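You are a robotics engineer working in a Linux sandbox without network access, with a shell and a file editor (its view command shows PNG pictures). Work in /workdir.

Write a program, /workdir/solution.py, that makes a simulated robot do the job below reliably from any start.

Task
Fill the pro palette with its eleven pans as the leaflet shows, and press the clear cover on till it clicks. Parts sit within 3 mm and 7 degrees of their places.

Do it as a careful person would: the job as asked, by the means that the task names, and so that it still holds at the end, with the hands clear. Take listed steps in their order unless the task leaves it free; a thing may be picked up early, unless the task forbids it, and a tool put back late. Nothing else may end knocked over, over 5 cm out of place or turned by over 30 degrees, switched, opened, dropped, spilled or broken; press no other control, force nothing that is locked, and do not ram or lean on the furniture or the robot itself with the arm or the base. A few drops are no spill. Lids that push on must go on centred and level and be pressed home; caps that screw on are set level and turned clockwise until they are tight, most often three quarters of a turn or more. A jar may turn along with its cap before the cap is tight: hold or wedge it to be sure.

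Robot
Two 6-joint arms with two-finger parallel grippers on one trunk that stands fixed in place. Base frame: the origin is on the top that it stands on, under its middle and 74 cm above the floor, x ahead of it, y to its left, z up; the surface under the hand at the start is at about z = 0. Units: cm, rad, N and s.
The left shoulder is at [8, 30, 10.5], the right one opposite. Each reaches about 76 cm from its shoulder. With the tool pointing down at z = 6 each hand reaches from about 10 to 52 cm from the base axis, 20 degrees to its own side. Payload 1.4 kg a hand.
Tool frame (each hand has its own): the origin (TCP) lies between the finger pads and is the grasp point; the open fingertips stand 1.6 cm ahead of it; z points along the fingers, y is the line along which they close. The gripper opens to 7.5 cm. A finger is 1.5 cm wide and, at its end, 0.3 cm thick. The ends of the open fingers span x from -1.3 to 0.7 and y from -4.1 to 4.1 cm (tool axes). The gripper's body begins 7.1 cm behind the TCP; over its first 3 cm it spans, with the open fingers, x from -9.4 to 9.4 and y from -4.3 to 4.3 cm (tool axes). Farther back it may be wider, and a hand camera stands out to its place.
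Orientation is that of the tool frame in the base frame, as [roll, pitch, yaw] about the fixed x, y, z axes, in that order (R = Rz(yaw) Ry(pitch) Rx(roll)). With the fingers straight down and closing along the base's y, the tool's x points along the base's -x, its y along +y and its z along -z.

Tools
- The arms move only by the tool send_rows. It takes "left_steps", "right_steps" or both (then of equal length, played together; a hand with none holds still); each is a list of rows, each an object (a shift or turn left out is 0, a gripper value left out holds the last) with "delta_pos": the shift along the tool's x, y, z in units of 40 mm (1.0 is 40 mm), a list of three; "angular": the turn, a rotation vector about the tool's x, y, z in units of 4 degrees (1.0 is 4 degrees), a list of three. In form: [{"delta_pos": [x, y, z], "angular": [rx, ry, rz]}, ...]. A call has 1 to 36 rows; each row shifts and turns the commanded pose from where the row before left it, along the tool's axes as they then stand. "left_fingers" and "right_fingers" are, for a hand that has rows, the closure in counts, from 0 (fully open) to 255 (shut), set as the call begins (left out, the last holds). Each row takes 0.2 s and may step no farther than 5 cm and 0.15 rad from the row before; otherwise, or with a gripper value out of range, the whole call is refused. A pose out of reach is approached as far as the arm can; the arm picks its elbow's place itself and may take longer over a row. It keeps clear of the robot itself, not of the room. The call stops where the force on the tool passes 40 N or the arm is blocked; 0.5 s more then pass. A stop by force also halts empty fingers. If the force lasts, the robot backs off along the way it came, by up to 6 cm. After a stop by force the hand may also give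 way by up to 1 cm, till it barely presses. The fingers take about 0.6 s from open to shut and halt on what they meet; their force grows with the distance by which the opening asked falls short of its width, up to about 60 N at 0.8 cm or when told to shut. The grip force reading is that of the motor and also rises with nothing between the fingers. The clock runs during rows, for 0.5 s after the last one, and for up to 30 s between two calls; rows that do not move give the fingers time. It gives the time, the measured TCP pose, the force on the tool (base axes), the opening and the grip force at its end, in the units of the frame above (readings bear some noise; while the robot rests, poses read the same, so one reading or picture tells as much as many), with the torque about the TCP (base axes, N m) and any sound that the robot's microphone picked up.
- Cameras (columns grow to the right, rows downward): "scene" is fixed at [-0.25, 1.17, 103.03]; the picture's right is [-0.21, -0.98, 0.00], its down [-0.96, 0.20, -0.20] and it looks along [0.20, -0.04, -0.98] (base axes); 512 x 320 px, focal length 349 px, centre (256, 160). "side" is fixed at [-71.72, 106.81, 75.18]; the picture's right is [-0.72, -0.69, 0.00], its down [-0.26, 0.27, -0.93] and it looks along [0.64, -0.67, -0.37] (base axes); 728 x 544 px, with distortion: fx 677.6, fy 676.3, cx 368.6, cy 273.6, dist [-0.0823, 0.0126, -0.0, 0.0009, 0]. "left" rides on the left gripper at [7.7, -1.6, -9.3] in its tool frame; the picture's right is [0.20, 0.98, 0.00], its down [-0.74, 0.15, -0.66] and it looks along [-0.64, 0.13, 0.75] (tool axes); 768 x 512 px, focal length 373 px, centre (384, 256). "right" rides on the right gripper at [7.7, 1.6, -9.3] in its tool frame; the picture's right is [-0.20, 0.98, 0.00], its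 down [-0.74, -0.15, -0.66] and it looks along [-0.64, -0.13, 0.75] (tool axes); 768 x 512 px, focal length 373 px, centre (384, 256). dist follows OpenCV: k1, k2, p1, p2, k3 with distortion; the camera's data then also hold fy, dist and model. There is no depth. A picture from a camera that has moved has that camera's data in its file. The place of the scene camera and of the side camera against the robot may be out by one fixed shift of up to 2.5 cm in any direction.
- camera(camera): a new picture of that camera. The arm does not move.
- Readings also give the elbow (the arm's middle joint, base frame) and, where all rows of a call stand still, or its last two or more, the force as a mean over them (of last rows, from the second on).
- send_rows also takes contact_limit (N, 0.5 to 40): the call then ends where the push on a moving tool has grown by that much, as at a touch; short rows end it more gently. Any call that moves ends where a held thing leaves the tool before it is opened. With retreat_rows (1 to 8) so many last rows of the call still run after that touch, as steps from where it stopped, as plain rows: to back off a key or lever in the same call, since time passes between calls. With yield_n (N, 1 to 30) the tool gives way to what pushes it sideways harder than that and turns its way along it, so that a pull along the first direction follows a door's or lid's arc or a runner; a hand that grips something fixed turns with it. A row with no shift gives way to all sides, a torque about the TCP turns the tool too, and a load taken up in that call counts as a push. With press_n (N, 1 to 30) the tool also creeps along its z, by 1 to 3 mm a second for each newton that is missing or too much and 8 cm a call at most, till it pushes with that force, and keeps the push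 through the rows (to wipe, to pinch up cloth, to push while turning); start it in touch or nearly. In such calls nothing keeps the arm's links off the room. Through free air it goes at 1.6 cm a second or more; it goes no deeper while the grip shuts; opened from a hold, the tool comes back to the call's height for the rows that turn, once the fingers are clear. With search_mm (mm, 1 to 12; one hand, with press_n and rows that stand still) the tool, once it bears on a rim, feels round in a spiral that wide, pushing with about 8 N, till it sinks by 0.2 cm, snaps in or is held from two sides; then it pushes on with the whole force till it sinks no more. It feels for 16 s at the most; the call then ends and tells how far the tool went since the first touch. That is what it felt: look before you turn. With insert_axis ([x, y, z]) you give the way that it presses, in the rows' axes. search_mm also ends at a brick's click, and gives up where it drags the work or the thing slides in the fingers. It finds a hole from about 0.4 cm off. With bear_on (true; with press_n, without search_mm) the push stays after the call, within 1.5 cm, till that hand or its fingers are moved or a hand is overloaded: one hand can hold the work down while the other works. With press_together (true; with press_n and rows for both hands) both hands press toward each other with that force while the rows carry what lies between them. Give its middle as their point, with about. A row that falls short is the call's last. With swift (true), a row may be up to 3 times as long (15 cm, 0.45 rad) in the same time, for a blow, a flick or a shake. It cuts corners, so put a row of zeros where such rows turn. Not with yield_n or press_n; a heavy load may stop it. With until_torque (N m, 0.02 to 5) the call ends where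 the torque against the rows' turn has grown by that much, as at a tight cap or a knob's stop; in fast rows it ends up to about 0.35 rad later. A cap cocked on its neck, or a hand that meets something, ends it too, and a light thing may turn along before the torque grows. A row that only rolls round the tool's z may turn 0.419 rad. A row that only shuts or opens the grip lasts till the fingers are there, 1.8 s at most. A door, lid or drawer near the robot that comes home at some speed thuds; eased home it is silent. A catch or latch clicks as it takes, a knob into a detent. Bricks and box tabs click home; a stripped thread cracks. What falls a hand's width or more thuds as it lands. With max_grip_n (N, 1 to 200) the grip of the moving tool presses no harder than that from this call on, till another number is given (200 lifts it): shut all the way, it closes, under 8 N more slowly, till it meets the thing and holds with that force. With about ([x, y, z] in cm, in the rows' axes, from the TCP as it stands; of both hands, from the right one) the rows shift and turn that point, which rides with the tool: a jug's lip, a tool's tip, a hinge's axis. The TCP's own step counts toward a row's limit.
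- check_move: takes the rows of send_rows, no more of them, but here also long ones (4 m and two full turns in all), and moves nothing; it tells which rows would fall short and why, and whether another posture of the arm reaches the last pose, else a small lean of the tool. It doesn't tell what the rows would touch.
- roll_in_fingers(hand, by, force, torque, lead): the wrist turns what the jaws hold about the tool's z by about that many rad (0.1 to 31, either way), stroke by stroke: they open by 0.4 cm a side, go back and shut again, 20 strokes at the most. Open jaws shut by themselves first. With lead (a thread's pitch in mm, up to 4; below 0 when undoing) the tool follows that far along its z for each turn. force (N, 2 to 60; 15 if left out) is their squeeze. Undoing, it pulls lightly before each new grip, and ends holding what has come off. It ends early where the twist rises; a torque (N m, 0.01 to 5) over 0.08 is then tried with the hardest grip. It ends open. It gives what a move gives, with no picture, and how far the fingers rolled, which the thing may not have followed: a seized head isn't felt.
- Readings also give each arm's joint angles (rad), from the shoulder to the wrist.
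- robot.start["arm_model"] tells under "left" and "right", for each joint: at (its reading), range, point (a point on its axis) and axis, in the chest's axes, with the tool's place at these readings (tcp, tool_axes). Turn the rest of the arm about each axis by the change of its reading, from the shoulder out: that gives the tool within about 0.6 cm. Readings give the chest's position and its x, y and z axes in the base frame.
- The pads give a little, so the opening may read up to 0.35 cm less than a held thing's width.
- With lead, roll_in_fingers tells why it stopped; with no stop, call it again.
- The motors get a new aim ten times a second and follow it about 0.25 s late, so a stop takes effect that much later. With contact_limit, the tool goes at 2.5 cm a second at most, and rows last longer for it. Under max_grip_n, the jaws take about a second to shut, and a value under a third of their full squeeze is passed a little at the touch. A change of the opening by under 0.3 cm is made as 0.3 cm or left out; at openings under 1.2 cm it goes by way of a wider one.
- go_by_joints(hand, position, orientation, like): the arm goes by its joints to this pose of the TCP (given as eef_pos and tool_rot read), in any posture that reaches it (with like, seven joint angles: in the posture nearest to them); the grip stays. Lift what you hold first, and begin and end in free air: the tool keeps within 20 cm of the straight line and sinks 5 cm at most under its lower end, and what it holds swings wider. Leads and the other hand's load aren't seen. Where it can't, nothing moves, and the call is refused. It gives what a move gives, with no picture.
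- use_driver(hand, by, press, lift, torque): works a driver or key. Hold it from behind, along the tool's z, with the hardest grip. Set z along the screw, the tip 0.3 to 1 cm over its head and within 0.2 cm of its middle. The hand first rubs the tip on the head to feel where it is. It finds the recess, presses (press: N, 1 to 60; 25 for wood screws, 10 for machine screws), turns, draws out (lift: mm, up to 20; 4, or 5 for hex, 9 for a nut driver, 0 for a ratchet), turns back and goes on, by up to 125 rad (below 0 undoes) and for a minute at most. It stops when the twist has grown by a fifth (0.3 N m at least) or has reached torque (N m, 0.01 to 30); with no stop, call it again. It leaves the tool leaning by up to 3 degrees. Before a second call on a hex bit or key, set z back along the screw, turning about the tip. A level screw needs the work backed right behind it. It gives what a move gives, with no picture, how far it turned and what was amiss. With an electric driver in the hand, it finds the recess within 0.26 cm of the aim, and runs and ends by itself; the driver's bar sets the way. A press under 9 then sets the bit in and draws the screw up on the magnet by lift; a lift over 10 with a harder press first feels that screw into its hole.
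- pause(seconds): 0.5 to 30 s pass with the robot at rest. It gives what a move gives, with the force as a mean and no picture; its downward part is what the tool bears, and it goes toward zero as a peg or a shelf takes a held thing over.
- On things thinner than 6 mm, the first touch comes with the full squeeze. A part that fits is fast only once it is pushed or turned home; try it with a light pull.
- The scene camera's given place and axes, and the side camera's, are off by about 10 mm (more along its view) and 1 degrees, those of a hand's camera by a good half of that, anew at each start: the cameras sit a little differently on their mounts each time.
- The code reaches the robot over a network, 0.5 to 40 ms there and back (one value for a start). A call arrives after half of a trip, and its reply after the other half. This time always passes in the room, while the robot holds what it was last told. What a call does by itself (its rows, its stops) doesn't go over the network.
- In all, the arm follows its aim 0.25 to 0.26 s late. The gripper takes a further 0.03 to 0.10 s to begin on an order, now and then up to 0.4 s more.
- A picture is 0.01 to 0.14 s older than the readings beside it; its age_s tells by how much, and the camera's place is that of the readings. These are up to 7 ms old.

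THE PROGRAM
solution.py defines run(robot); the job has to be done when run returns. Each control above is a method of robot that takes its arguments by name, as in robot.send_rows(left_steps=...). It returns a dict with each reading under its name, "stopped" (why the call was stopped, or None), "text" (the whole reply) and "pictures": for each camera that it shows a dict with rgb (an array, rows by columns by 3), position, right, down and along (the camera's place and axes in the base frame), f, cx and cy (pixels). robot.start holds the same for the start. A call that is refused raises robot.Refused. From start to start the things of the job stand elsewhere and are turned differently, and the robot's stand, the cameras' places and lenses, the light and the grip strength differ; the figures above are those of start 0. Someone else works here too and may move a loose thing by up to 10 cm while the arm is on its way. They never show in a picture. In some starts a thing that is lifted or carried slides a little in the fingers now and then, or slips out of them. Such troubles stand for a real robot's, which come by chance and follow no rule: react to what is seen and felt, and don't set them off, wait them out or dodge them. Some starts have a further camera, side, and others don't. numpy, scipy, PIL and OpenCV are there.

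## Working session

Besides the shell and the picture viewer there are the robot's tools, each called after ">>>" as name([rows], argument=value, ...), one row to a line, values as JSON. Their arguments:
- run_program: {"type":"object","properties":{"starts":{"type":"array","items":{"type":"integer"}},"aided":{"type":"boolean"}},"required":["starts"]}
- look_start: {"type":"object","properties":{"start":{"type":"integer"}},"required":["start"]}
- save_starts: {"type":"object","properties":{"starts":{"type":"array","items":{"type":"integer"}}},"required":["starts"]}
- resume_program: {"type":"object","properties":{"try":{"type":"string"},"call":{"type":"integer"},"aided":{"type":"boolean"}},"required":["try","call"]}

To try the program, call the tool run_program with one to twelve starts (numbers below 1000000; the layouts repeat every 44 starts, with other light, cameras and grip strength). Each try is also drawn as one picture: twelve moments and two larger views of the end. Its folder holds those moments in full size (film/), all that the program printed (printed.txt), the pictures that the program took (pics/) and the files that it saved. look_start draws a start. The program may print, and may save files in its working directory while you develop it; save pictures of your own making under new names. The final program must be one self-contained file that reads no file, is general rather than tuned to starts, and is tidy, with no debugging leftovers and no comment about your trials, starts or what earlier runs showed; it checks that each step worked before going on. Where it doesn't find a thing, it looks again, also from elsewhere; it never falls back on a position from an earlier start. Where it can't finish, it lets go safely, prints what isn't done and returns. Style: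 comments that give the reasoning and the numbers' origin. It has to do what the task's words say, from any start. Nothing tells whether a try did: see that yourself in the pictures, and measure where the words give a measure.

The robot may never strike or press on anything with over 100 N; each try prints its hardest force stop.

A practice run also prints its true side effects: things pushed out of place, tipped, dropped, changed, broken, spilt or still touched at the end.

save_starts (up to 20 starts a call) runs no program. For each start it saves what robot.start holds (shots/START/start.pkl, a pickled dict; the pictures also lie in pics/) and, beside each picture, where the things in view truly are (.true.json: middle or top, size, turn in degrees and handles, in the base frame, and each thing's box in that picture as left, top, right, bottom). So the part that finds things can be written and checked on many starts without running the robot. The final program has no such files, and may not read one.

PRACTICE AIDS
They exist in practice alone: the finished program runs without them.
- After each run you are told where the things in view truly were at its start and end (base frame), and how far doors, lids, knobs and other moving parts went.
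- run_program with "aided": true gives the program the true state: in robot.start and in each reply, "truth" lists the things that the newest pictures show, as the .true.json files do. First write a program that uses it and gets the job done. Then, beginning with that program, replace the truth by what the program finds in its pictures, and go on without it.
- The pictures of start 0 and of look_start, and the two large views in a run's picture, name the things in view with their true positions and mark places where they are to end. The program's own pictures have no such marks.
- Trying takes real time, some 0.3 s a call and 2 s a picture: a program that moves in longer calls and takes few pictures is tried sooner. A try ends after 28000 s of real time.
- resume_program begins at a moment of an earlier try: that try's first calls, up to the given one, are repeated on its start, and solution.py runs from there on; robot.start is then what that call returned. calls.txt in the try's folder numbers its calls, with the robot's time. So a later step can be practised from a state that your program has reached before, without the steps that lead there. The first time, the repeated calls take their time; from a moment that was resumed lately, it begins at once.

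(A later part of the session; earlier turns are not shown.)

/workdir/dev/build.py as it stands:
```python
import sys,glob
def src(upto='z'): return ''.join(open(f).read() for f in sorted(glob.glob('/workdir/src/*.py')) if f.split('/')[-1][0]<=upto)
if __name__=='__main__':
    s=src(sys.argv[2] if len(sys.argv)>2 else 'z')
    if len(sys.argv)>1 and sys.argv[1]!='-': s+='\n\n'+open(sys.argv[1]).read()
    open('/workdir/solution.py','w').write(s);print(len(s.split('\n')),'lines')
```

```bash
cd /workdir/src; sed -n 1,330p h_job.py
```

```text
# ---------------------------------------------------------------- the job

GRIP_FORCE = 40    # N; holds a pan against the seating push, and is well within what its metal takes
RELAY_COST = 6     # against the other costs: putting a pan down on the way beats seating it at a stretch
RELEASE = 0.35     # each finger opens this far; 1 cm lies between neighbouring pans, and a finger takes 0.4


def strain(arm, T):
    """What speaks against working at T: far out the arm sags and sticks more, and the wrist's roll has ends."""
    joints = arm.solve(T)
    if joints is None:
        return np.inf
    radius = radius_of(arm.hand, T)
    return (max(radius - 36, 20 - radius, 0) / 8) ** 2 + 0.3 * joints[5] ** 2


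class Job:
    def __init__(self, robot):
        self.robot, self.calibration = robot, Calibration()
        self.scene = Scene(self.calibration)
        self.arms = [Arm(robot, hand, self.calibration) for hand in SIDE]
        for arm, partner in zip(self.arms, self.arms[::-1]):
            arm.partner = partner
            # Where an arm stands there is no wall.
            balls = np.vstack(arm_balls(arm.hand, arm.joints, tool_balls(arm.hand, arm.gap)))
            self.scene.free[arm.hand] = max(PLATE_EDGE, np.max(SIDE[arm.hand] * balls[:, 1] + balls[:, 3]) + 1)
        self.parked = set()
        self.survey = []   # the views taken to get a first idea of the table
        self.tried = []    # (part, arm, grip, tool pose) of the attempts that didn't work out
        self.attempt = None  # and of the one under way
        self.bad_spots = []  # places to put a part down that couldn't be got to

    # ------------------------------------------------------------ getting about

    def room(self, arm, in_tool, blocks):
        """For planning ahead: the other arm will be at rest by then."""
        other = arm.partner
        balls = arm_balls(other.hand, inverse(other.hand, self.rest_pose(other)), tool_balls(other.hand, FULL_GAP))
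        return Room(arm, in_tool, self.scene.tall_blocks() + blocks, np.vstack(balls))

    def rest_pose(self, arm):
        return around(arm.hand, 0, 23, 13)

    def travel(self, arm, T, gap=None):
        """Takes the tool to T over everything that lies on the table, with the other arm out of the way."""
        if arm.partner not in self.parked:
            self.park(arm.partner)
        self.parked.discard(arm)
        self.go(arm, T, gap)

    def park(self, arm):
        self.go(arm, self.rest_pose(arm))
        self.parked.add(arm)

    def go(self, arm, T, gap=None):
        in_tool = tool_balls(arm.hand, max(arm.gap, gap or 0), arm.held, arm.hold)
        low = [floor(TRAVEL_HEIGHT - 1)] + (self.scene.part_blocks(arm.held) if self.scene.has_palette else [])
        other = arm.partner
        balls = arm_balls(other.hand, other.joints, tool_balls(other.hand, other.gap))
        room = Room(arm, in_tool, self.scene.tall_blocks() + low, np.vstack(balls))
        goal = arm.solve(T, 0.0)
        path = None if goal is None or room.clearance(goal) < -0.2 else room.route(goal)
        if path is None:
            raise Setback(f"there is no clear way for the {arm.hand} arm")
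        arm.follow(path, gap=gap)

    def lowest(self, arm, T, hold=None, part=None):
        """The height of the fingertips or of the held part's lowest point, with the tool at T."""
        balls = tool_balls(arm.hand, 3, part, hold)
        return (apply(T, balls[:, :3])[:, 2] - balls[:, 3]).min()

    def lifted(self, arm, T, hold=None, part=None, way=UP):
        """T, raised this way till the fingertips and the held part are at travel height, and by 2.5 cm at least."""
        return frame(p=way / max(way[2], 0.3) * max(TRAVEL_HEIGHT + 0.1 - self.lowest(arm, T, hold, part), 2.5)) @ T

    def rise(self, arm, way=UP):
        """Straight out of the work, first slowly."""
        start = arm.tool
        clear = frame(p=1.2 * way) @ start
        top = self.lifted(arm, start, arm.hold, arm.held, way)
        try:
            path = arm.straight(start, clear, 0.4) + arm.straight(clear, top, 1.2)
        except Setback:  # at the end of its reach the shoulder can still lift the whole arm
            path = [arm.dipped(arm.joints, np.zeros(3), z) for z in np.linspace(start[2, 3], top[2, 3], 7)[1:]]
        arm.follow(path)

    def effort(self, arm, T, gap, part, top, tolerance=0.0):
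        """What speaks against the way from `top` down to T; infinite if it isn't clear or in reach."""
        path = [arm.solve(T + t * (top - T)) for t in (0, 0.12, 0.3, 0.6, 1)]
        if any(joints is None for joints in path):
            return np.inf
        # Far from the palette heights are some millimetres out. The part itself tells where the ground is.
        sunk = 0.0
        if arm.held is None and np.linalg.norm((T - part.pose)[:3, 3]) < 3:
            sunk = np.clip(self.scene.ground(part.pose[:3, 3]) - apply(part.pose, part.hull())[:, 2].min(), 0, 0.6)
        room = self.room(arm, tool_balls(arm.hand, gap), self.scene.ground_blocks(sunk) + self.scene.part_blocks(part))
        clearance = min(map(room.clearance, path))
        return np.inf if clearance < -tolerance else strain(arm, T) + 4 * max(0.4 - clearance, 0)

    # ------------------------------------------------------------ looking

    def look(self, arm, afresh=False):
        view = View(arm, self.robot.camera(camera=arm.hand)["pictures"][arm.hand]["rgb"])
        mask = view.mask.copy()
        if arm.held is not None:
            view.shows_hold = self.see_hold(arm, view)
            if not arm.held.is_cover:
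                cover_up(mask, apply(inv(self.calibration.mount(arm.hand)) @ arm.hold, arm.held.hull(0.15)))
        view.shows_palette = self.scene.see_palette(view, mask, afresh)
        return view

    def see_hold(self, arm, view):
        """Measures how the part sits in the fingers; it may have slid or pivoted since."""
        part, mount = arm.held, self.calibration.mount(arm.hand)

        def fit_from(hold):
            if part.is_cover:
                return fit_cover(view, inv(mount) @ hold, [0.3, 0.3, 0.3, 0.06, 0.06, 0.06], (14, 8, 5, 3, 2, 2))
            return fit_pan(view, part, inv(mount) @ hold, 0.4, 0.5, 0.12, (10, 6, 3, 2, 2), held=True)

        fit = fit_from(arm.hold)
        if fit.match < 0.85:
            pivots = (0, 0.06, -0.06, 0.15, -0.15) if part.is_cover else (0, 0.3, -0.3, 0.6, -0.6)
            guesses = [shift(x, 0, TIP + z) @ frame(ry(pivot)) @ shift(z=-TIP) @ arm.hold
                       for x in (0, 0.5, -0.5) for z in (0, 0.4, -0.4) for pivot in pivots]
            other = fit_from(mount @ max(map(fit_from, guesses), key=lambda fit: fit.match).pose)
            between_pads = abs((mount @ other.pose)[1, 3]) < 0.2 and abs((mount @ other.pose)[1, 2]) < 0.1
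            if between_pads and other.match > max(0.75, fit.match + 0.08):
                fit = other
        if fit.match > 0.6:
            arm.hold = mount @ frame(fit.pose[:3, :3], fit.pose[:3, 3] * arm.stretch)
        return fit.match > 0.6

    def loose_parts(self):
        return [part for part in self.scene.parts if not part.seated and all(part is not arm.held for arm in self.arms)]

    def lookouts(self):
        """(arm, tool pose, camera pose, mask) from which to look over the table with shut fingers."""
        found = []
        for arm in self.arms:
            mount = self.calibration.mount(arm.hand)
            mask = cv2.dilate(finger_mask(mount, 0), np.ones((41, 41), np.uint8))
            mask[:20] = mask[:, :25] = mask[:, -25:] = 1
            for inward, radius, roll, (z, pitch) in itertools.product(
                    range(-75, 80, 15), (20, 26, 33, 40), (0, 50, -50, 100, -100), ((13, 0), (15, 14), (9, -10))):
                T = around(arm.hand, -SIDE[arm.hand] * inward * DEG, radius, z, roll * DEG, pitch * DEG)
                if arm.solve(T, 0.12) is not None:
                    found.append((arm, T, T @ mount, mask))
        return found

    def look_from_best(self, worth, afresh=False):
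        """Goes to the best lookout that can be reached, as worth(arm, T, camera, mask) has it, and looks."""
        ranked = sorted(((worth(*lookout), i) for i, lookout in enumerate(self.lookouts)), reverse=True)
        tries = 0
        for value, i in ranked:
            arm, T, _, _ = self.lookouts[i]
            if value <= 0 or tries == 4:
                break
            if self.room(arm, tool_balls(arm.hand, FULL_GAP), []).clearance(inverse(arm.hand, T)) > 1.5:
                try:
                    self.travel(arm, T, gap=0)
                    return self.look(arm, afresh)
                except Setback:
                    tries += 1
        return None

    def views_round(self, centre, spread, count, earlier=(), afresh=False):
        """Yields views, each showing as much as it can of what the ones before it haven't, near `centre` first."""
        places = np.c_[workplace(2.5), np.full(len(workplace(2.5)), BOARD_TOP + PAN_HEIGHT)]
        chance = np.exp(-0.5 * (np.linalg.norm(places[:, :2] - centre[:2], axis=1) / spread) ** 2) + 1e-3
        for view in earlier:
            chance *= 1 - 0.9 * self.scene.sight(view.camera, view.mask, places)
        for _ in range(count):
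            view = self.look_from_best(lambda arm, T, camera, mask: (0.7 if arm in self.parked else 1)
                                       * chance @ self.scene.sight(camera, mask, places), afresh)
            if view is None:
                return
            chance *= 1 - 0.9 * self.scene.sight(view.camera, view.mask, places)
            yield view

    def palette_sight(self, camera, mask):
        """How well a camera there would show the palette's wells."""
        wells = np.array([self.scene.seat_of(pan)[:3, 3] for pan in self.scene.pans])
        return self.scene.sight(camera, mask, wells)

    def calibrate(self, arm, count):
        """Looks at the palette from where the filter is least sure of how it will appear."""
        def worth(other, T, camera, mask):
            sight = self.palette_sight(camera, mask) if other is arm and not any(T is S for S in used) else [0]
            if np.min(sight) == 0:
                return 0
            seen, H = self.calibration.predict(arm.hand, inverse(arm.hand, T), np.zeros(6))
            noise = np.square([0.03] * 3 + [0.002] * 3) * (np.linalg.norm(seen[:3, 3]) / 22) ** 4
            return np.linalg.slogdet(H @ self.calibration.P @ H.T / noise + np.eye(6))[1]

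        used, good = [], 0
        for _ in range(count + 3):
            view = self.look_from_best(worth, afresh=True)
            if view is None:
                break
            self.survey.append(view)
            used.append(min((T for other, T, _, _ in self.lookouts if other is arm),
                            key=lambda T: np.linalg.norm(to_vector(inv(T) @ arm.tool) * [1, 1, 1, 9, 9, 9])))
            good += view.shows_palette
            if good == count:
                break

    def find_mounts(self):
        """Each camera's seat on its hand, from the open fingers in its picture."""
        for arm in self.arms:
            rgb = self.robot.start["pictures"][arm.hand]["rgb"]
            for inward in (0, 0.5, 1, None):
                fit = fit_mount(arm.hand, prepare(rgb), arm.gap)
                if fit.match > 0.75:
                    break
                if inward is None:
                    raise Setback(f"the {arm.hand} camera doesn't show its fingers")
                self.travel(arm, around(arm.hand, -SIDE[arm.hand] * inward, 24, 10), FULL_GAP)  # before another background
                rgb = self.robot.camera(camera=arm.hand)["pictures"][arm.hand]["rgb"]
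            self.calibration.mounts[arm.hand] = inv(fit.pose)
            self.survey.append(View(arm, rgb))

    def get_bearings(self):
        scene = self.scene
        self.find_mounts()
        for view in self.views_round(np.array([28.0, 0]), 20, 16, afresh=True):
            self.survey.append(view)
            if scene.has_palette:
                break
        else:
            raise Setback("the palette wasn't found")
        palette = self.calibration.palette
        for arm, count in zip(sorted(self.arms, key=lambda arm: radius_of(arm.hand, palette)), (4, 3)):
            self.calibrate(arm, count)
        scene.leaflet = find_leaflet(self.survey)
        if scene.leaflet is None:
            for view in self.views_round(palette[:3, 3] + [18, 0, 0], 10, 4):  # it stands behind the board
                self.survey.append(view)
                scene.leaflet = find_leaflet(self.survey)
                if scene.leaflet is not None:
                    break
        for view in self.survey:
            scene.see_parts(view, scene.parts)
        if any(part.pose is None for part in scene.parts):
            for view in self.views_round(palette[:3, 3], 28, 16, self.survey):
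                scene.see_parts(view, scene.parts)
                if all(part.pose is not None for part in scene.parts):
                    break

    def find_again(self, part, closely=False):
        """Searches for a part, first round where it last was."""
        centre = (self.calibration.palette if part.pose is None else part.pose)[:3, 3]
        spread = 28 if part.pose is None else 2 if closely else 8
        part.pose, part.doubt = None, np.inf
        for view in self.views_round(centre, spread, 14):
            self.scene.see_parts(view, self.loose_parts())
            if part.pose is not None:
                return
        raise Setback(f"the {part.name} wasn't found")

    # ------------------------------------------------------------ picking up

    def seatings(self, arm, part, hold):
        """(strain, turn) of each way to turn the part in its seat that is in reach, best first."""
        seat = self.scene.seat_of(part)
        found = [(strain(arm, seat @ frame(rz(turn)) @ inv(hold)), turn) for turn in part.symmetry]
        return sorted(option for option in found if option[0] < np.inf)

    def best_seating(self, arm, part, hold, width):
        """(effort, turn) of the best of them that leaves the fingers room."""
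        best = (np.inf, 0.0)
        for least, turn in self.seatings(arm, part, hold):
            if least >= best[0]:
                break
            T = self.scene.seat_of(part) @ frame(rz(turn)) @ inv(hold)
            best = min(best, (self.effort(arm, T, width + 2 * RELEASE, part, self.lifted(arm, T, hold, part)), turn))
        return best

    def above(self, arm, part, grip):
        """Where the way down to a grip begins, at travel height."""
        return self.lifted(arm, part.pose @ inv(grip.hold), way=part.pose[:3, :3] @ grip.way)

    def bad_luck(self, part, arm, grip, T):
        """What earlier failures say against a grip: much if it is nearly the same, a little if it is of the same kind."""
        alike = lambda S: np.linalg.norm((S - T)[:3, 3]) < 2 and np.trace(S[:3, :3].T @ T[:3, :3]) > 1 + 2 * np.cos(25 * DEG)
        return sum(5 * alike(S) + (g.width == grip.width) + (g.pitch == grip.pitch) / 2
                   for p, a, g, S in self.tried if p is part and a is arm)

    def choose_grip(self, part):
        """(arm, grip, direct): the best way to take the part, and whether that hand can seat it as it is; or None."""
        @functools.cache
        def seat_cost(arm, kind, exact):
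            grip = kinds[kind]
            if exact:
                cost, _ = self.best_seating(arm, part, grip.hold, grip.width)
            else:  # a lower bound that is quick to get
                cost, _ = min(self.seatings(arm, part, grip.hold), default=(np.inf, 0))
            return 1.5 * cost + (grip.pitch / (12 * DEG)) ** 2

        options, kinds = [], {}
        for arm, grip in itertools.product(self.arms, grips_of(part)):
            T = part.pose @ inv(grip.hold)
            cost = grip.cost + self.bad_luck(part, arm, grip, T)
            least = cost + strain(arm, T)
            if least < np.inf:
                kind = (grip.pitch, grip.width, round(grip.hold[2, 3], 2))
                kinds.setdefault(kind, grip)
                options.append((least + min(seat_cost(arm, kind, False), RELAY_COST), cost, arm, grip, kind))
        best = (np.inf, None)
        for least, cost, arm, grip, kind in sorted(options, key=lambda option: option[0]):
            if least >= best[0] - 0.8:
                break
            cost += self.effort(arm, part.pose @ inv(grip.hold), grip.gap, part, self.above(arm, part, grip))
            if cost < best[0]:
                onward = seat_cost(arm, kind, True)
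                if cost + min(onward, RELAY_COST) < best[0]:
                    best = (cost + min(onward, RELAY_COST), (arm, grip, onward < RELAY_COST))
        return best[1]

    def make_room(self, part):
        """No grip is clear. Its place may be known too roughly, or a neighbour or the leaflet is too near."""
        self.find_again(part, closely=True)
        if self.choose_grip(part) is not None:
            return
        self.scene.leaflet_margin = LEAFLET_MARGIN / 3
        if self.choose_grip(part) is not None:
            return
```

```bash
cd /workdir/src; sed -n 331,620p h_job.py; cat ../dev/dbg.py
```

```text
        apart = lambda other: distances(part.hull(), blocks_of(other)).min()
        for other in sorted((other for other in self.loose_parts() if other is not part and other.pose is not None), key=apart):
            if apart(other) < 6 and self.choose_grip(other) is not None:
                return self.put_down(self.pick(other)[0])
        raise Setback(f"the {part.name} can't be gripped where it lies")

    def descend(self, arm, part, grip):
        """Takes the open fingers down beside the part."""
        T, tip = part.pose @ inv(grip.hold), np.array([0, 0, TIP])
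        near = part.pose @ frame(p=grip.way / grip.way[2] * (2.0 if part.is_cover else 1.2)) @ inv(grip.hold)
        aim = T
        for tolerance in (0.2, 0.26, 0.33):  # the joints stick and jump, and only a fresh way down sets the depth right
            for _ in range(4):  # just over it, till the fingers are sure to pass its sides
                arm.line(near, 1.0)
                along, across, above = np.abs(apply(inv(near) @ arm.tool, tip) - tip)
                if across < 0.05 + (grip.gap - grip.width) / 8 and along < 0.25 and above < 0.4:
                    break
            arm.line(aim, 0.4, free=False)
            miss = apply(arm.tool, tip) - apply(T, tip)
            if abs(miss[2]) < tolerance and np.hypot(*miss[:2]) < 0.5:
                return
            if miss[2] > 0.55:  # a finger may have come down on it
                break
            aim = shift(z=-miss[2] / 2) @ aim
        raise Setback(f"the fingers didn't get down beside the {part.name}")

    def pick(self, part):
        """Returns the arm that holds the part, lifted, and whether it is to seat it itself."""
        for _ in range(6):
            if part.doubt == np.inf:
                self.find_again(part)
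            choice = self.choose_grip(part)
            if choice is None:
                self.make_room(part)
                continue
            arm, grip, direct = choice
            self.attempt = (part, arm, grip, part.pose @ inv(grip.hold))
            self.travel(arm, self.above(arm, part, grip), grip.gap)
            expected, part.doubt = part.pose, np.inf
            self.scene.see_parts(self.look(arm), self.loose_parts())
            T, top = part.pose @ inv(grip.hold), self.above(arm, part, grip)
            as_expected = part.doubt < np.inf and pieces(expected, part.pose, 1.5, 0.25) == 1
            if as_expected and self.effort(arm, T, grip.gap, part, top, 0.06) < np.inf:
                break
            if part.doubt == np.inf:  # it has been moved, or glare hides it from here
                self.tried.append(self.attempt)
        else:
            raise Setback(f"no way to grip the {part.name} was found")
        self.descend(arm, part, grip)
        hold = inv(arm.tool) @ part.pose
        hold[1, 3] = 0  # the fingers centre it
        arm.stay(6, gap=0, max_grip_n=GRIP_FORCE)
        if not grip.width - 0.5 < arm.gap < grip.width + 0.25:
            raise Setback(f"the fingers missed the {part.name}")
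        arm.take(part, hold)
        self.rise(arm, part.pose[:3, :3] @ grip.way)
        return arm, direct

    # ------------------------------------------------------------ putting down

    def release(self, arm):
        part = arm.let_go()
        arm.stay(3, gap=arm.width + 2 * (1.0 if part.is_cover else RELEASE))
        self.rise(arm)

    def free_spots(self, part):
        """Places near the palette where the part would lie flat with room round it, the handiest first."""
        palette, size = self.calibration.palette, np.hypot(*part.half) if not part.is_round else part.half[0]
        local = np.c_[grid(span(30, 1.5), span(36, 1.5)), np.zeros(41 * 49)]
        inside = np.abs(local[:, :2] - [BOARD_MIDDLE, 0]) - BOARD_HALF
        spots = apply(level(palette), local)
        spots[:, 2] = np.where(inside.max(1) < 0, BOARD_TOP, 0) + part.height
        blocks = robot_blocks() + self.scene.tall_blocks() + self.scene.part_blocks(part) + self.scene.ground_blocks()[2:]
        room = np.minimum(distances(spots - [0, 0, 0.5], blocks).min(1) - 1, np.abs(inside.max(1))) - size
        keep = (room > 1) & (spots[:, 0] > 8 + size)  # farther back the post and the plates hem the hand in
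        return spots[keep], room[keep]

    def layings(self, arm, spot):
        """Tool poses that lay the held part on this spot: flat, or else so little tilted that it will tip flat."""
        pitch = np.arcsin(np.clip(arm.hold[0, 2], -1, 1))
        for lean in (0, np.clip(pitch / 2, -0.35, 0.35), np.clip(pitch, -0.7, 0.7)):
            hold = frame(ry(lean) @ arm.hold[:3, :3], arm.hold[:3, 3])
            T = min((frame(rz(yaw), spot) @ inv(hold) for yaw in np.arange(12) * np.pi / 6), key=lambda T: strain(arm, T))
            yield shift(z=spot[2] - arm.held.height - self.lowest(arm, T, arm.hold, arm.held)) @ T, abs(lean)

    def put_down(self, arm):
        """Lays the held part where the arm nearest to the palette can take it with its fingers straight down."""
        part, seat = arm.held, self.scene.seat_of(arm.held)
        near = min(self.arms, key=lambda arm: radius_of(arm.hand, seat))
        for _ in range(3):
            spots, room = self.free_spots(part)
            reach = lambda arm: np.linalg.norm(spots[:, :2] - shoulder(arm.hand)[:2], axis=1)
            cost = (2 * (np.maximum(np.abs(reach(near) - 30) - 6, 0) / 6) ** 2 + (np.maximum(reach(arm) - 38, 0) / 6) ** 2
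                    + np.linalg.norm(spots - seat[:3, 3], axis=1) / 20 + np.maximum(3 - room, 0)
                    + sum(20 * (np.linalg.norm(spots - spot, axis=1) < 8) for spot in self.bad_spots))
            best = (np.inf, None, None)
            for i in np.argsort(cost)[:150]:
                if cost[i] >= best[0] - 1.5:
                    break
                for T, lean in self.layings(arm, spots[i]):
                    total = cost[i] + 20 * lean + 0.3 * self.effort(
                        arm, shift(z=0.2) @ T, arm.width + 2 * RELEASE + 0.6, part, self.lifted(arm, T, arm.hold, part))
                    best = min(best, (total, spots[i], T), key=lambda option: option[0])
                    if total < np.inf:
                        break
            _, spot, T = best
            if T is None:
                raise Setback(f"there is no room to put the {part.name} down")
            pose = T @ arm.hold
            self.bad_spots.append(spot)
            self.travel(arm, self.lifted(arm, T, arm.hold, part))
            self.bad_spots.pop()
            self.scene.see_parts(self.look(arm), self.loose_parts())
            still_free = (np.linalg.norm(self.free_spots(part)[0] - spot, axis=1) < 1.2).any()
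            if still_free and pieces(pose, T @ arm.hold, 0.6, 0.12) == 1:
                break
        self.lay(arm, T, spot[2] - part.height)

    def lay(self, arm, T, ground):
        """Lowers the tool, placed and turned like T, till the held part lies on ground of this height; lets go."""
        part = arm.held
        T = shift(z=ground - self.lowest(arm, T, arm.hold, part)) @ T
        arm.line(shift(z=0.8) @ T, 1.0)
        arm.line(shift(z=-0.25) @ T, 0.3, free=False)  # a little past it, to be sure of the touch
        self.release(arm)
        part.note(level(shift(z=ground + part.height - part.pose[2, 3]) @ part.pose), 1.0)

    # ------------------------------------------------------------ seating

    def seat(self, arm):
        """Lowers the held part into its seat. Returns False if this hold doesn't allow it."""
        part, scene = arm.held, self.scene
        effort, turn = self.best_seating(arm, part, arm.hold, arm.width)
        if effort == np.inf:
            return False
        aim = lambda height: scene.seat_of(part) @ shift(z=height) @ frame(rz(turn)) @ inv(arm.hold)
        misfit = lambda: scene.misfit(part, arm.tool @ arm.hold)
        self.travel(arm, self.lifted(arm, aim(0), arm.hold, part))
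        if not self.look(arm).shows_hold or self.effort(arm, aim(0.3), arm.width + 2 * RELEASE, part, aim(3)) == np.inf:
            return False
        for _ in range(5):
            self.enter(arm, aim)
            if misfit()[1] > 0.15 or part.is_cover:
                self.look(arm)
            aside, above, tilt, _ = misfit()
            # Fingertips that reach farther down than a seated pan stands out meet the palette first.
            too_deep = max(-self.lowest(arm, inv(arm.hold)) - (part.height - SEAT_DEPTH), 0)
            if above < (0.38 if part.is_cover else 0.2 + min(too_deep, 0.22)) and aside < 0.25 and tilt < 5 * DEG:
                self.release(arm)
                return True
            if max(0.3, too_deep + 0.2) < above < SEAT_DEPTH + 0.3 and not part.is_cover:
                # It stands on the rim, so its height is known: that corrects its distance from the camera, 10 cm up.
                arm.stretch *= 1 + 0.6 * (above - SEAT_DEPTH + 0.04) / 10
            arm.line(aim(SEAT_DEPTH + 0.9), 0.4)
            if too_deep > 0.33:
                break
        raise Setback(f"the {part.name} didn't go into its seat")

    def enter(self, arm, aim):
        """Hovers 3 mm over the seat's rim, lines up, and dips in. The rim's chamfer catches about 1 mm."""
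        foot = lambda: apply(arm.hold, [0, 0, -arm.held.height])
        entry = lambda: apply(aim(SEAT_DEPTH - 0.05), foot())

        def hover(height):
            joints = inverse(arm.hand, aim(SEAT_DEPTH - 0.05))
            return forward(arm.hand, arm.dipped(joints, foot(), entry()[2] + 0.05 + height))

        arm.follow(arm.straight(arm.tool, aim(SEAT_DEPTH + 0.9), 0.9) + arm.straight(aim(SEAT_DEPTH + 0.9), hover(0.35), 0.25))
        self.look(arm)
        for _ in range(3):
            off = inv(hover(0.3) @ arm.hold) @ arm.tool @ arm.hold
            is_square = np.linalg.norm(to_vector(off)[3:]) < 0.02 / np.hypot(*arm.held.half) + 0.005
            if abs(off[2, 3]) < 0.17 and np.hypot(*off[:2, 3]) < 0.2 and is_square:
                break
            arm.line(hover(0.3), 0.25, settle=2)
        arm.trim(foot(), entry())
        dip = [arm.dipped(arm.joints, foot(), entry()[2] + z) for z in (0.15, 0, -0.15, -0.25, -0.25)]
        arm.clicked = arm.partner.clicked = False
        arm.follow(dip + arm.straight(forward(arm.hand, dip[-1]), aim(-0.15), 0.2), free=False)
        self.calibration.loosen_palette(0.03)

    def press_home(self):
        """Presses on the middle of the cover's handle with shut fingers till it clicks. Returns the arm that did.

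        While gripped, the cover would tilt with the yielding wrist and bear on one edge.
        """
        top = self.scene.seat_of(self.scene.cover) @ shift(z=HANDLE_HEIGHT + 0.4 + TIP)
        arm, T = min(((arm, top @ frame(pointing_down(yaw))) for arm in self.arms for yaw in np.arange(4) * np.pi / 2),
                     key=lambda option: strain(*option))
        self.travel(arm, shift(z=2) @ T, gap=0)
        self.look(arm)
        for _ in range(2):
            arm.line(T, 0.5)
        for force in (15, 23, 30, 30):  # catches take up to about 25 N
            arm.stay(10, press_n=force)
            if arm.clicked or arm.partner.clicked:
                break
        self.rise(arm)
        if not (arm.clicked or arm.partner.clicked):
            raise Setback("the cover didn't click")
        return arm

    # ------------------------------------------------------------ one part, and all of them

    def recover(self):
        """After a setback: nothing in the fingers, and the hands up."""
        for arm in self.arms:
            for tries_left in range(5, -1, -1):
                try:
                    if self.lowest(arm, arm.tool, arm.hold, arm.held) < TRAVEL_HEIGHT - 0.5:
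                        if arm.held is None:
                            arm.stay(3, gap=arm.gap + 0.8)
                        self.rise(arm)
                    if arm.held is not None:
                        self.look(arm)
                        if tries_left:
                            self.put_down(arm)
                        else:  # no good spot can be got to: right here, then
                            self.lay(arm, arm.tool, self.scene.top_under(arm.held, arm.tool @ arm.hold))
                    break
                except Setback as why:
                    print("Setback:", why)

    def install(self, part):
        for _ in range(8):
            self.attempt, self.scene.leaflet_margin = None, LEAFLET_MARGIN
            if any(arm.held is not None for arm in self.arms):
                raise Setback("a part can't be put down")
            try:
                arm, direct = self.pick(part)
                if direct and self.seat(arm):
                    view = self.look(self.press_home() if part.is_cover else arm)
                    part.seated = self.scene.is_home(view, part)
                    if part.seated:
                        return
                    self.scene.see_parts(view, [part])
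                    raise Setback(f"the {part.name} doesn't sit right")
                self.put_down(arm)
            except Setback as why:
                print("Setback:", why)
                if self.attempt is not None:
                    self.tried.append(self.attempt)
                self.recover()

    def inspect(self):
        """Looks the palette over once more; a pan that two views show out of its seat is done again."""
        doubtful = np.array([pan.seated for pan in self.scene.pans])
        used = []
        for _ in range(3):
            if doubtful.any():
                view = self.look_from_best(lambda arm, T, camera, mask: doubtful @ self.palette_sight(camera, mask)
                                           * (1 - np.linalg.norm((camera - self.calibration.palette)[:3, 3]) / 60)
                                           * all(np.linalg.norm((camera - earlier)[:3, 3]) > 5 for earlier in used))
                if view is not None:
                    used.append(view.camera)
                    doubtful &= [not self.scene.is_home(view, pan) for pan in self.scene.pans]
        for pan in itertools.compress(self.scene.pans, doubtful):
            pan.seated, pan.doubt = False, np.inf

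    def do(self):
        self.get_bearings()
        for _ in range(3):
            for pan in self.scene.pans:
                if not pan.seated:
                    self.install(pan)
            self.inspect()
            if all(pan.seated for pan in self.scene.pans):
                self.install(self.scene.cover)
                return


def run(robot):
    job = Job(robot)
    try:
        job.do()
    except Setback as why:
        print("Giving up:", why)
        job.recover()
    for arm in job.arms:
        try:
            job.park(arm)
        except Setback as why:
            print("Not at rest:", why)
    missing = [part.name for part in job.scene.parts if not part.seated]
    print("Not in place: " + ", ".join(missing) if missing else "The palette is filled and its cover has clicked on.")
# ---- development wrapper
import pickle,time,os,json
np.set_printoptions(precision=2,suppress=True,linewidth=170)
LOG=[];TRUTH={};NC=[0];T0=time.process_time()
DF=open('dbg.txt','a');OUT=[];_print=print
def P_(*a): _print(f'[{NC[0]}]',*a,file=DF,flush=True)
def print(*a): P_('!!',*a);OUT.append(f'[{NC[0]}] '+' '.join(map(str,a)))
class Spy:
    def __init__(s,r): s.r=r;s.start=r.start;s.Refused=r.Refused;s.tr(r.start)
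    def tr(s,r):
        for t in r.get('truth',[]) or []: TRUTH[t['name']]=t
    def __getattr__(s,n):
        f=getattr(s.r,n)
        def g(**k):
            r=f(**k);NC[0]+=1;s.tr(r)
            x=[l for l in r['text'].split('\n') if not l.startswith(('left_','right_','chest','clock','left joints','right joints','elbow','picture'))]
            if n!='camera' and (r['stopped'] or 'heard' in r['text'] or 'reach' in r['text'] or 'press_n' in k): P_('   ',n,{a:b for a,b in k.items() if 'steps' not in a and 'axis' not in a},r['stopped'],' | '.join(x)[:330])
            return r
        return g
def _wrap(cls,name,after):
    f=getattr(cls,name)
    def g(s,*a,**k):
        r=f(s,*a,**k);after(s,r,*a,**k);return r
    setattr(cls,name,g)
def _look(s,arm,afresh=False,_f=Job.look):
    before=arm.tool;LAST.clear();n=len(LOG)
    try: v=_f(s,arm,afresh)
    finally:
        LOG[-1].update(hold=arm.hold,held=arm.held and arm.held.name,cal=pickle.dumps(s.calibration.__dict__ if len(LOG)<30 else {k:v for k,v in s.calibration.__dict__.items() if k!='P'}),seated=[p.seated for p in s.scene.pans],truth=dict(TRUTH),leaflet=s.scene.leaflet)
        pickle.dump(LOG[-1],open('log.pkl','ab'))
    d=to_vector(inv(before)@arm.tool);m=''
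    if arm.held is not None:
        a,z,t,y=s.scene.misfit(arm.held,arm.tool@arm.hold);m=f'held {LAST.get("hold","")} aside {a:.2f} up {z:.2f} tilt {t/DEG:.1f} turn {y/DEG:.1f}'
    P_(f'look {n} {arm.hand[0]}',arm.tool[:3,3].round(1),LAST.get('pal',''),f'corr {np.linalg.norm(d[:3]):.2f} {np.linalg.norm(d[3:])/DEG:.1f}' if v.shows_palette else '-',m)
    return v
LAST={}
Job.look=_look
_wrap(View,'__init__',lambda s,r,arm,rgb:LOG.append(dict(hand=arm.hand,q=arm.q,slack=arm.slack,gap=arm.gap,call=NC[0])))
_wrap(Calibration,'surprise',lambda s,r,h,q,sl,fit:LAST.update(pal=f'pal {fit.match:.2f}/{fit.seen} s{r:.1f}'))
def _hold(s,arm,view,_f=Job.see_hold):
    h=arm.hold;r=_f(s,arm,view);d=to_vector(inv(h)@arm.hold);LAST['hold']=f'd {np.linalg.norm(d[:3]):.2f} {np.linalg.norm(d[3:])/DEG:.1f} depth {TIP-arm.hold[2,3]:.2f}'+('' if r else ' NOT SEEN');return r
Job.see_hold=_hold
_wrap(Job,'choose_grip',lambda s,r,p:P_('no grip',p.name,p.pose[:3,3]) if r is None else P_(f'grip {p.name} at',p.pose[:3,3].round(1),f'tilt {tilt_of(p.pose)/DEG:.0f}',r[0].hand,f'pitch {r[1].pitch/DEG:.0f} gap {r[1].gap:.1f} cost {r[1].cost:.1f}','direct' if r[2] else 'relay',f'cpu {time.process_time()-T0:.0f}'))
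def _home(s,view,part,_f=Scene.is_home,_m=Scene.misfit):
    got=[]
    Scene.misfit=lambda s,p,T:(got.append(_m(s,p,T)),got[-1])[1]
    r=_f(s,view,part);Scene.misfit=_m;a,z,t,y=got[-1];P_(f'   home {part.name} {r} {a:.2f} {z:.2f} {t/DEG:.1f} {y/DEG:.1f}');return r
Scene.is_home=_home
def _bear(s,r):
    tr=TRUTH;P_('palette',to_vector(s.calibration.palette)[[0,1,5]],tr.get('pro palette',{}).get('centre'),'leaflet',s.scene.leaflet is not None and to_vector(s.scene.leaflet)[[0,1,5]],tr.get('palette leaflet',{}).get('centre'),tr.get('palette leaflet',{}).get('yaw'),f'cpu {time.process_time()-T0:.0f}')
    o=[]
    for p in s.scene.parts:
        t=tr.get('palette cover' if p.is_cover else p.name)
        o.append(p.name[:4]+(' NONE' if p.pose is None else ' ?' if not t else f' {np.linalg.norm(p.pose[:2,3]-t["centre"][:2]):.1f}'+(f' t{tilt_of(p.pose)/DEG:.0f}/{t["tilt"]:.0f}' if t["tilt"] or tilt_of(p.pose)>.03 else '')))
    P_('; '.join(o))
    if STOP_AFTER_SURVEY: raise Setback('survey only')
_wrap(Job,'get_bearings',_bear)
def _line(s,T,*a,_f=Arm.line,**k):
    _f(s,T,*a,**k)
    if VERBOSE: d=(s.tool-T)[:3,3]*10;P_('      line miss mm',d.round(1),(to_vector(inv(T)@s.tool)[3:]/DEG).round(1),'' if k.get('free',True) else 'contact')
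Arm.line=_line
def _trim(s,point,target,_f=Arm.trim):
    n=NC[0];_f(s,point,target);j=s.dipped(s.joints,point,target[2]);P_(f'      trim {NC[0]-n} miss mm',((apply(forward(s.hand,j),point)-target)[:2]*10).round(1),f'height {apply(s.tool,point)[2]-target[2]-.05:.2f}')
Arm.trim=_trim
def _enter(s,r,arm,aim):
    a,z,t,y=s.scene.misfit(arm.held,arm.tool@arm.hold);t_=TRUTH.get(arm.held.name,{}).get('centre');P_(f'      entered {arm.held.name} aside {a:.2f} up {z:.2f} stretch {arm.stretch:.3f}')
_wrap(Job,'enter',_enter)
def _follow(s,path,free=True,settle=3,_f=Arm.follow,**k):
    q0=s.q;_f(s,path,free,settle,**k)
    pickle.dump(dict(call=NC[0],hand=s.hand,q0=q0,q=s.q,command=s.command,goal=s.reading(path[-1]),path=np.array(path[-4:]),free=free,lag=s.lag.copy(),held=s.held is not None,slack=s.slack),open('lag.pkl','ab'))
Arm.follow=_follow
_run=run
def run(robot):
    try: _run(Spy(robot))
    finally: print(f'cpu {time.process_time()-T0:.0f} pictures {len(LOG)}');_print('\n'.join(o[:110] for o in (OUT if len(OUT)<7 else OUT[:4]+OUT[-2:])))
STOP_AFTER_SURVEY=False;VERBOSE=False
```

```bash
cd /workdir/dev; ls ../runs | tail -14; grep -n "green" ../runs/027_start136/dbg.txt | head -5; sed -n '/grip green/,+16p' ../runs/027_start136/dbg.txt | head -40; cat t36.py; cat st.py; cat v3.py; cat rl.py
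```

```text
026_start110
026_start111
027_start132
027_start133
027_start134
027_start135
027_start136
027_start137
027_start138
027_start139
027_start140
027_start141
027_start142
027_start143
70:[157] grip green shadow pan at [ 2.5 -7.4  1.6] tilt 0 left pitch -8 gap 3.6 cost 0.7 relay cpu 31
72:[165] !! Setback: the fingers missed the green shadow pan
73:[167] grip green shadow pan at [ 2.6 -7.1  1.8] tilt 0 right pitch 43 gap 3.6 cost 5.1 relay cpu 39
89:[204] !! Setback: the green shadow pan wasn't found
104:[240] !! Setback: the green shadow pan wasn't found
[157] grip green shadow pan at [ 2.5 -7.4  1.6] tilt 0 left pitch -8 gap 3.6 cost 0.7 relay cpu 31
[160] look 41 l [ 2.5 -7.5  6.8]  - 
[165] !! Setback: the fingers missed the green shadow pan
[167] grip green shadow pan at [ 2.6 -7.1  1.8] tilt 0 right pitch 43 gap 3.6 cost 5.1 relay cpu 39
[170] look 42 r [ 5.  -9.4  6.8]  - 
[172] look 43 r [ 16.  -12.7  14.9] pal 0.97/184 s2.3 corr 0.06 0.2 
[174] look 44 r [ 11.3 -10.7  12.9]  - 
[176] look 45 r [ 11.2 -10.6  13. ] pal 0.95/363 s2.1 corr 0.02 0.1 
[178] look 46 r [12.7 -4.8 13.1]  - 
[180] look 47 r [ 25.3 -24.8  13. ] pal 0.87/367 s3.2 corr 0.06 0.2 
[182] look 48 r [12.8 -4.9 15.1]  - 
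[184] look 49 r [ 23.3 -40.   12.9]  - 
[187] look 50 r [ 11.3 -10.7  13.2]  - 
[190] look 51 r [ 31.3 -23.6  13. ] pal 1.00/253 s3.1 corr 0.11 0.2 
[193] look 52 l [39.  30.  12.9]  - 
[196] look 53 r [ 40.7 -50.   15. ]  - 
[198] look 54 r [ 11.3 -49.2  12.9]  - 
import sys,pickle,numpy as np
sys.path.insert(0,'/workdir/dev')
src=''.join(open(f'/workdir/src/{f}.py').read() for f in ('a_geom','b_things'))
exec(src);TIP=1.4
np.set_printoptions(precision=2,suppress=True,linewidth=170)
def load(f):
    o=[];h=open(f,'rb')
    while True:
        try:o.append(pickle.load(h))
        except EOFError:return o
for a in sys.argv[1:]:
    run,start,c0,c1=map(int,a.split(':'))
    print('==',a)
    for r in load(f'/workdir/runs/{run:03d}_start{start}/lag.pkl'):
        if c0<=r['call']<=c1:
            T=forward(r['hand'],r['q']);G=forward(r['hand'],r['goal']);C=forward(r['hand'],r['command'] if r['command'] is not None else r['q'])
            tip=lambda T:apply(T,np.array([0,0,TIP]))
            print(r['call'],'free' if r['free'] else 'cont','tip',tip(T),'miss mm',((tip(T)-tip(G))*10).round(1),'dq',((r['q']-r['goal'])*1000).round(0),'cmd-q',((r['command']-r['q'])*1000).round(0) if r['command'] is not None else None)
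import glob,re,sys,collections,numpy as np
E=collections.defaultdict(list);H=collections.defaultdict(list);D=collections.defaultdict(list)
for n in sys.argv[1:]:
  for f in sorted(glob.glob(f'/workdir/runs/{int(n):03d}_start*/dbg.txt')):
    cnt=0;first=True
    for l in open(f):
        if ' grip ' in l and ' at [' in l: cnt=0;first=True;name=re.search(r'grip (.*) at',l)[1]
        m=re.search(r'depth (\S+)',l)
        if m and first: D[name].append(float(m[1]));first=False
        if 'entered' in l: cnt+=1
        m=re.search(r'home (.*) (True|False) (\S+) (\S+) (\S+)',l)
        if m and cnt: E[m[1]].append(cnt);H[m[1]].append([float(x) for x in m.groups()[2:]]);cnt=0
for k in E: h=np.array(H[k]);print(f'{k:18s}',''.join(map(str,E[k])),'up med %.2f sd %.2f'%(np.median(h[:,1]),h[:,1].std()),'aside %.2f tilt %.1f'%(np.median(h[:,0]),np.median(h[:,2])),'depth %.2f sd %.2f'%(np.mean(D[k]),np.std(D[k])))
from common import *
import sys
n,*s=sys.argv[1].split(':');L=runlog2(int(n),s[0] if s else None);idx=[int(i) for i in sys.argv[2].split(',')]
x0,y0,x1,y1=[int(v) for v in sys.argv[3].split(',')] if len(sys.argv)>3 else (0,0,768,512)
n=int(sys.argv[4]) if len(sys.argv)>4 else 2
mont([rgb_of(L[i])[y0:y1,x0:x1] for i in idx],n,'/workdir/dev/a.png',1400/n/(x1-x0),lab=idx)
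from build import src
from common import *
import types,sys
exec(src());np.set_printoptions(precision=2,suppress=True,linewidth=170)
def view_of(e):
    cal=Calibration();cal.__dict__.update(pickle.loads(e['cal']))
    arm=types.SimpleNamespace(hand=e['hand'],calibration=cal,q=e['q'],slack=e['slack'],gap=e['gap']);v=View(arm,rgb_of(e))
    sc=Scene(cal);sc.leaflet=e['leaflet']
    for p,s in zip(sc.pans,e['seated']): p.seated=s
    return v,sc
def draw(v,image,mask,edges,T,k=1,im=None,weakest=2):
    im=cv2.resize(np.clip(v.image,0,255).astype(np.uint8),None,fx=k,fy=k,interpolation=cv2.INTER_CUBIC) if im is None else im
    u,n=edges.in_picture(T);keep=visible(mask,u);u,n=u[keep],n[keep]
    o,s=find_edges(image,u,n,edges[keep],2)
    for a,b,c,d in zip(u,n,o,s):
        cv2.circle(im,tuple(np.round(((a+.5)*k-.5)*16).astype(int)),20,(0,255,0) if abs(c)<.8 and d>weakest else (255,0,0) if d>weakest else (0,128,255),-1,cv2.LINE_AA,4)
    return im
```

```bash
cd /workdir/dev; python t36.py 27:136:157:170; sed -n '160,168p' ../runs/027_start136/calls.txt | cut -c1-260; cat common.py | head -60; python v3.py 27:136 41,42,44,46
```

```text
== 27:136:157:170
158 free tip [ 28.95 -29.85  11.78] miss mm [-0.7 -2.1 -0.6] dq [-6.  4. -0.  3.  5. -0.] cmd-q [ -1. -20. -19.  11.   6. -10.]
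159 free tip [ 3.44 -6.82  5.24] miss mm [-1.8 -1.5 -0.3] dq [ 3.  5. -6. -1. -5. -0.] cmd-q [  1.  15. -13.  13.  -5.  12.]
161 free tip [ 3.83 -6.48  2.39] miss mm [ 1.2 -0.7 -0.1] dq [-4.  0. -0. -2. -1.  5.] cmd-q [-2. 18.  9. -9. 11. 11.]
162 cont tip [ 3.67 -6.47  1.35] miss mm [-0.4 -0.6  1.5] dq [ 2. -5.  1. -2.  0. -4.] cmd-q [  1.  24.   8.  -8.  10. -10.]
163 free tip [ 3.69 -6.24  2.32] miss mm [-0.2  1.7 -0.8] dq [ 1.  4. -1.  6.  2. -4.] cmd-q [  1. -24. -16.   7.   9.  -9.]
164 cont tip [ 3.51 -6.67  1.27] miss mm [-2.  -2.6  1.8] dq [  0.  -4.  -1.  -6. -11.   3.] cmd-q [ 2. 22. 11. -5.  3. 10.]
167 free tip [ 3.45 -6.5   5.27] miss mm [-0.1 -0.   0. ] dq [-0.  4. -6.  6. -1.  3.] cmd-q [  2. -27. -12.   6.   4.   7.]
168 free tip [28.26 31.21 11.86] miss mm [0.4 1.9 1.6] dq [-3. -6. -1. -1.  7. -4.] cmd-q [ -4. -18.  11.  11.   4. -10.]
169 free tip [ 4.   -8.51  6.03] miss mm [0.5 0.7 1.5] dq [ -3. -14.   5.  -6.  -1.   2.] cmd-q [ 11.  -3.   7.  -3. -11. -12.]
160 323.5 s camera
161 325.4 s send_rows
162 327.3 s send_rows
163 328.7 s send_rows
164 330.6 s send_rows
165 333.1 s send_rows
166 334.4 s send_rows
167 337.0 s send_rows
168 350.3 s send_rows
import os,json,pickle,numpy as np
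def load(s): return pickle.load(open(f'/workdir/shots/{s}/start.pkl','rb'))
def truth(s):
    T={}
    for c in ['scene','right','left','side']:
        try:
            for t in json.load(open(f'/workdir/shots/{s}/pics/000_{c}.true.json'))['things']: T[t['name']]=t
        except FileNotFoundError: pass
    return T
import cv2
def mont(ims,n,path,scale=1,lab=True):
    ims=[np.ascontiguousarray(i) for i in ims]
    if scale!=1: ims=[cv2.resize(i,None,fx=scale,fy=scale,interpolation=cv2.INTER_AREA if scale<1 else cv2.INTER_CUBIC) for i in ims]
    H=max(i.shape[0] for i in ims);W=max(i.shape[1] for i in ims)
    ims=[np.pad(i,((0,H-i.shape[0]),(0,W-i.shape[1]),(0,0))) for i in ims]
    if lab:
        for k,i in enumerate(ims): cv2.putText(i,str(k if lab is True else lab[k]),(5,20),0,0.6,(255,0,0),2)
    ims+=[ims[0]*0]*(-len(ims)%n)
    cv2.imwrite(path,np.vstack([np.hstack(ims[i:i+n]) for i in range(0,len(ims),n)])[:,:,::-1])
def runlog(n):
    import glob
    return pickle.load(open(glob.glob(f'/workdir/runs/{n:03d}_*/log.pkl')[0],'rb'))
def runlog2(n,start=None):
    import glob
    f=open(glob.glob(f'/workdir/runs/{n:03d}_start{"*" if start is None else start}/log.pkl')[0],'rb');L=[None,None]
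    d=os.path.dirname(f.name);P=sorted((p for p in glob.glob(d+'/pics/*.png') if not os.path.basename(p).startswith('000')),key=lambda p:int(os.path.basename(p).split('_')[0]))
    while True:
        try: L.append(pickle.load(f));L[-1]['file']=P[len(L)-3] if len(L)-3<len(P) else None
        except EOFError: return L
def rgb_of(e): return cv2.imread(e['file'])[:,:,::-1].copy()
```

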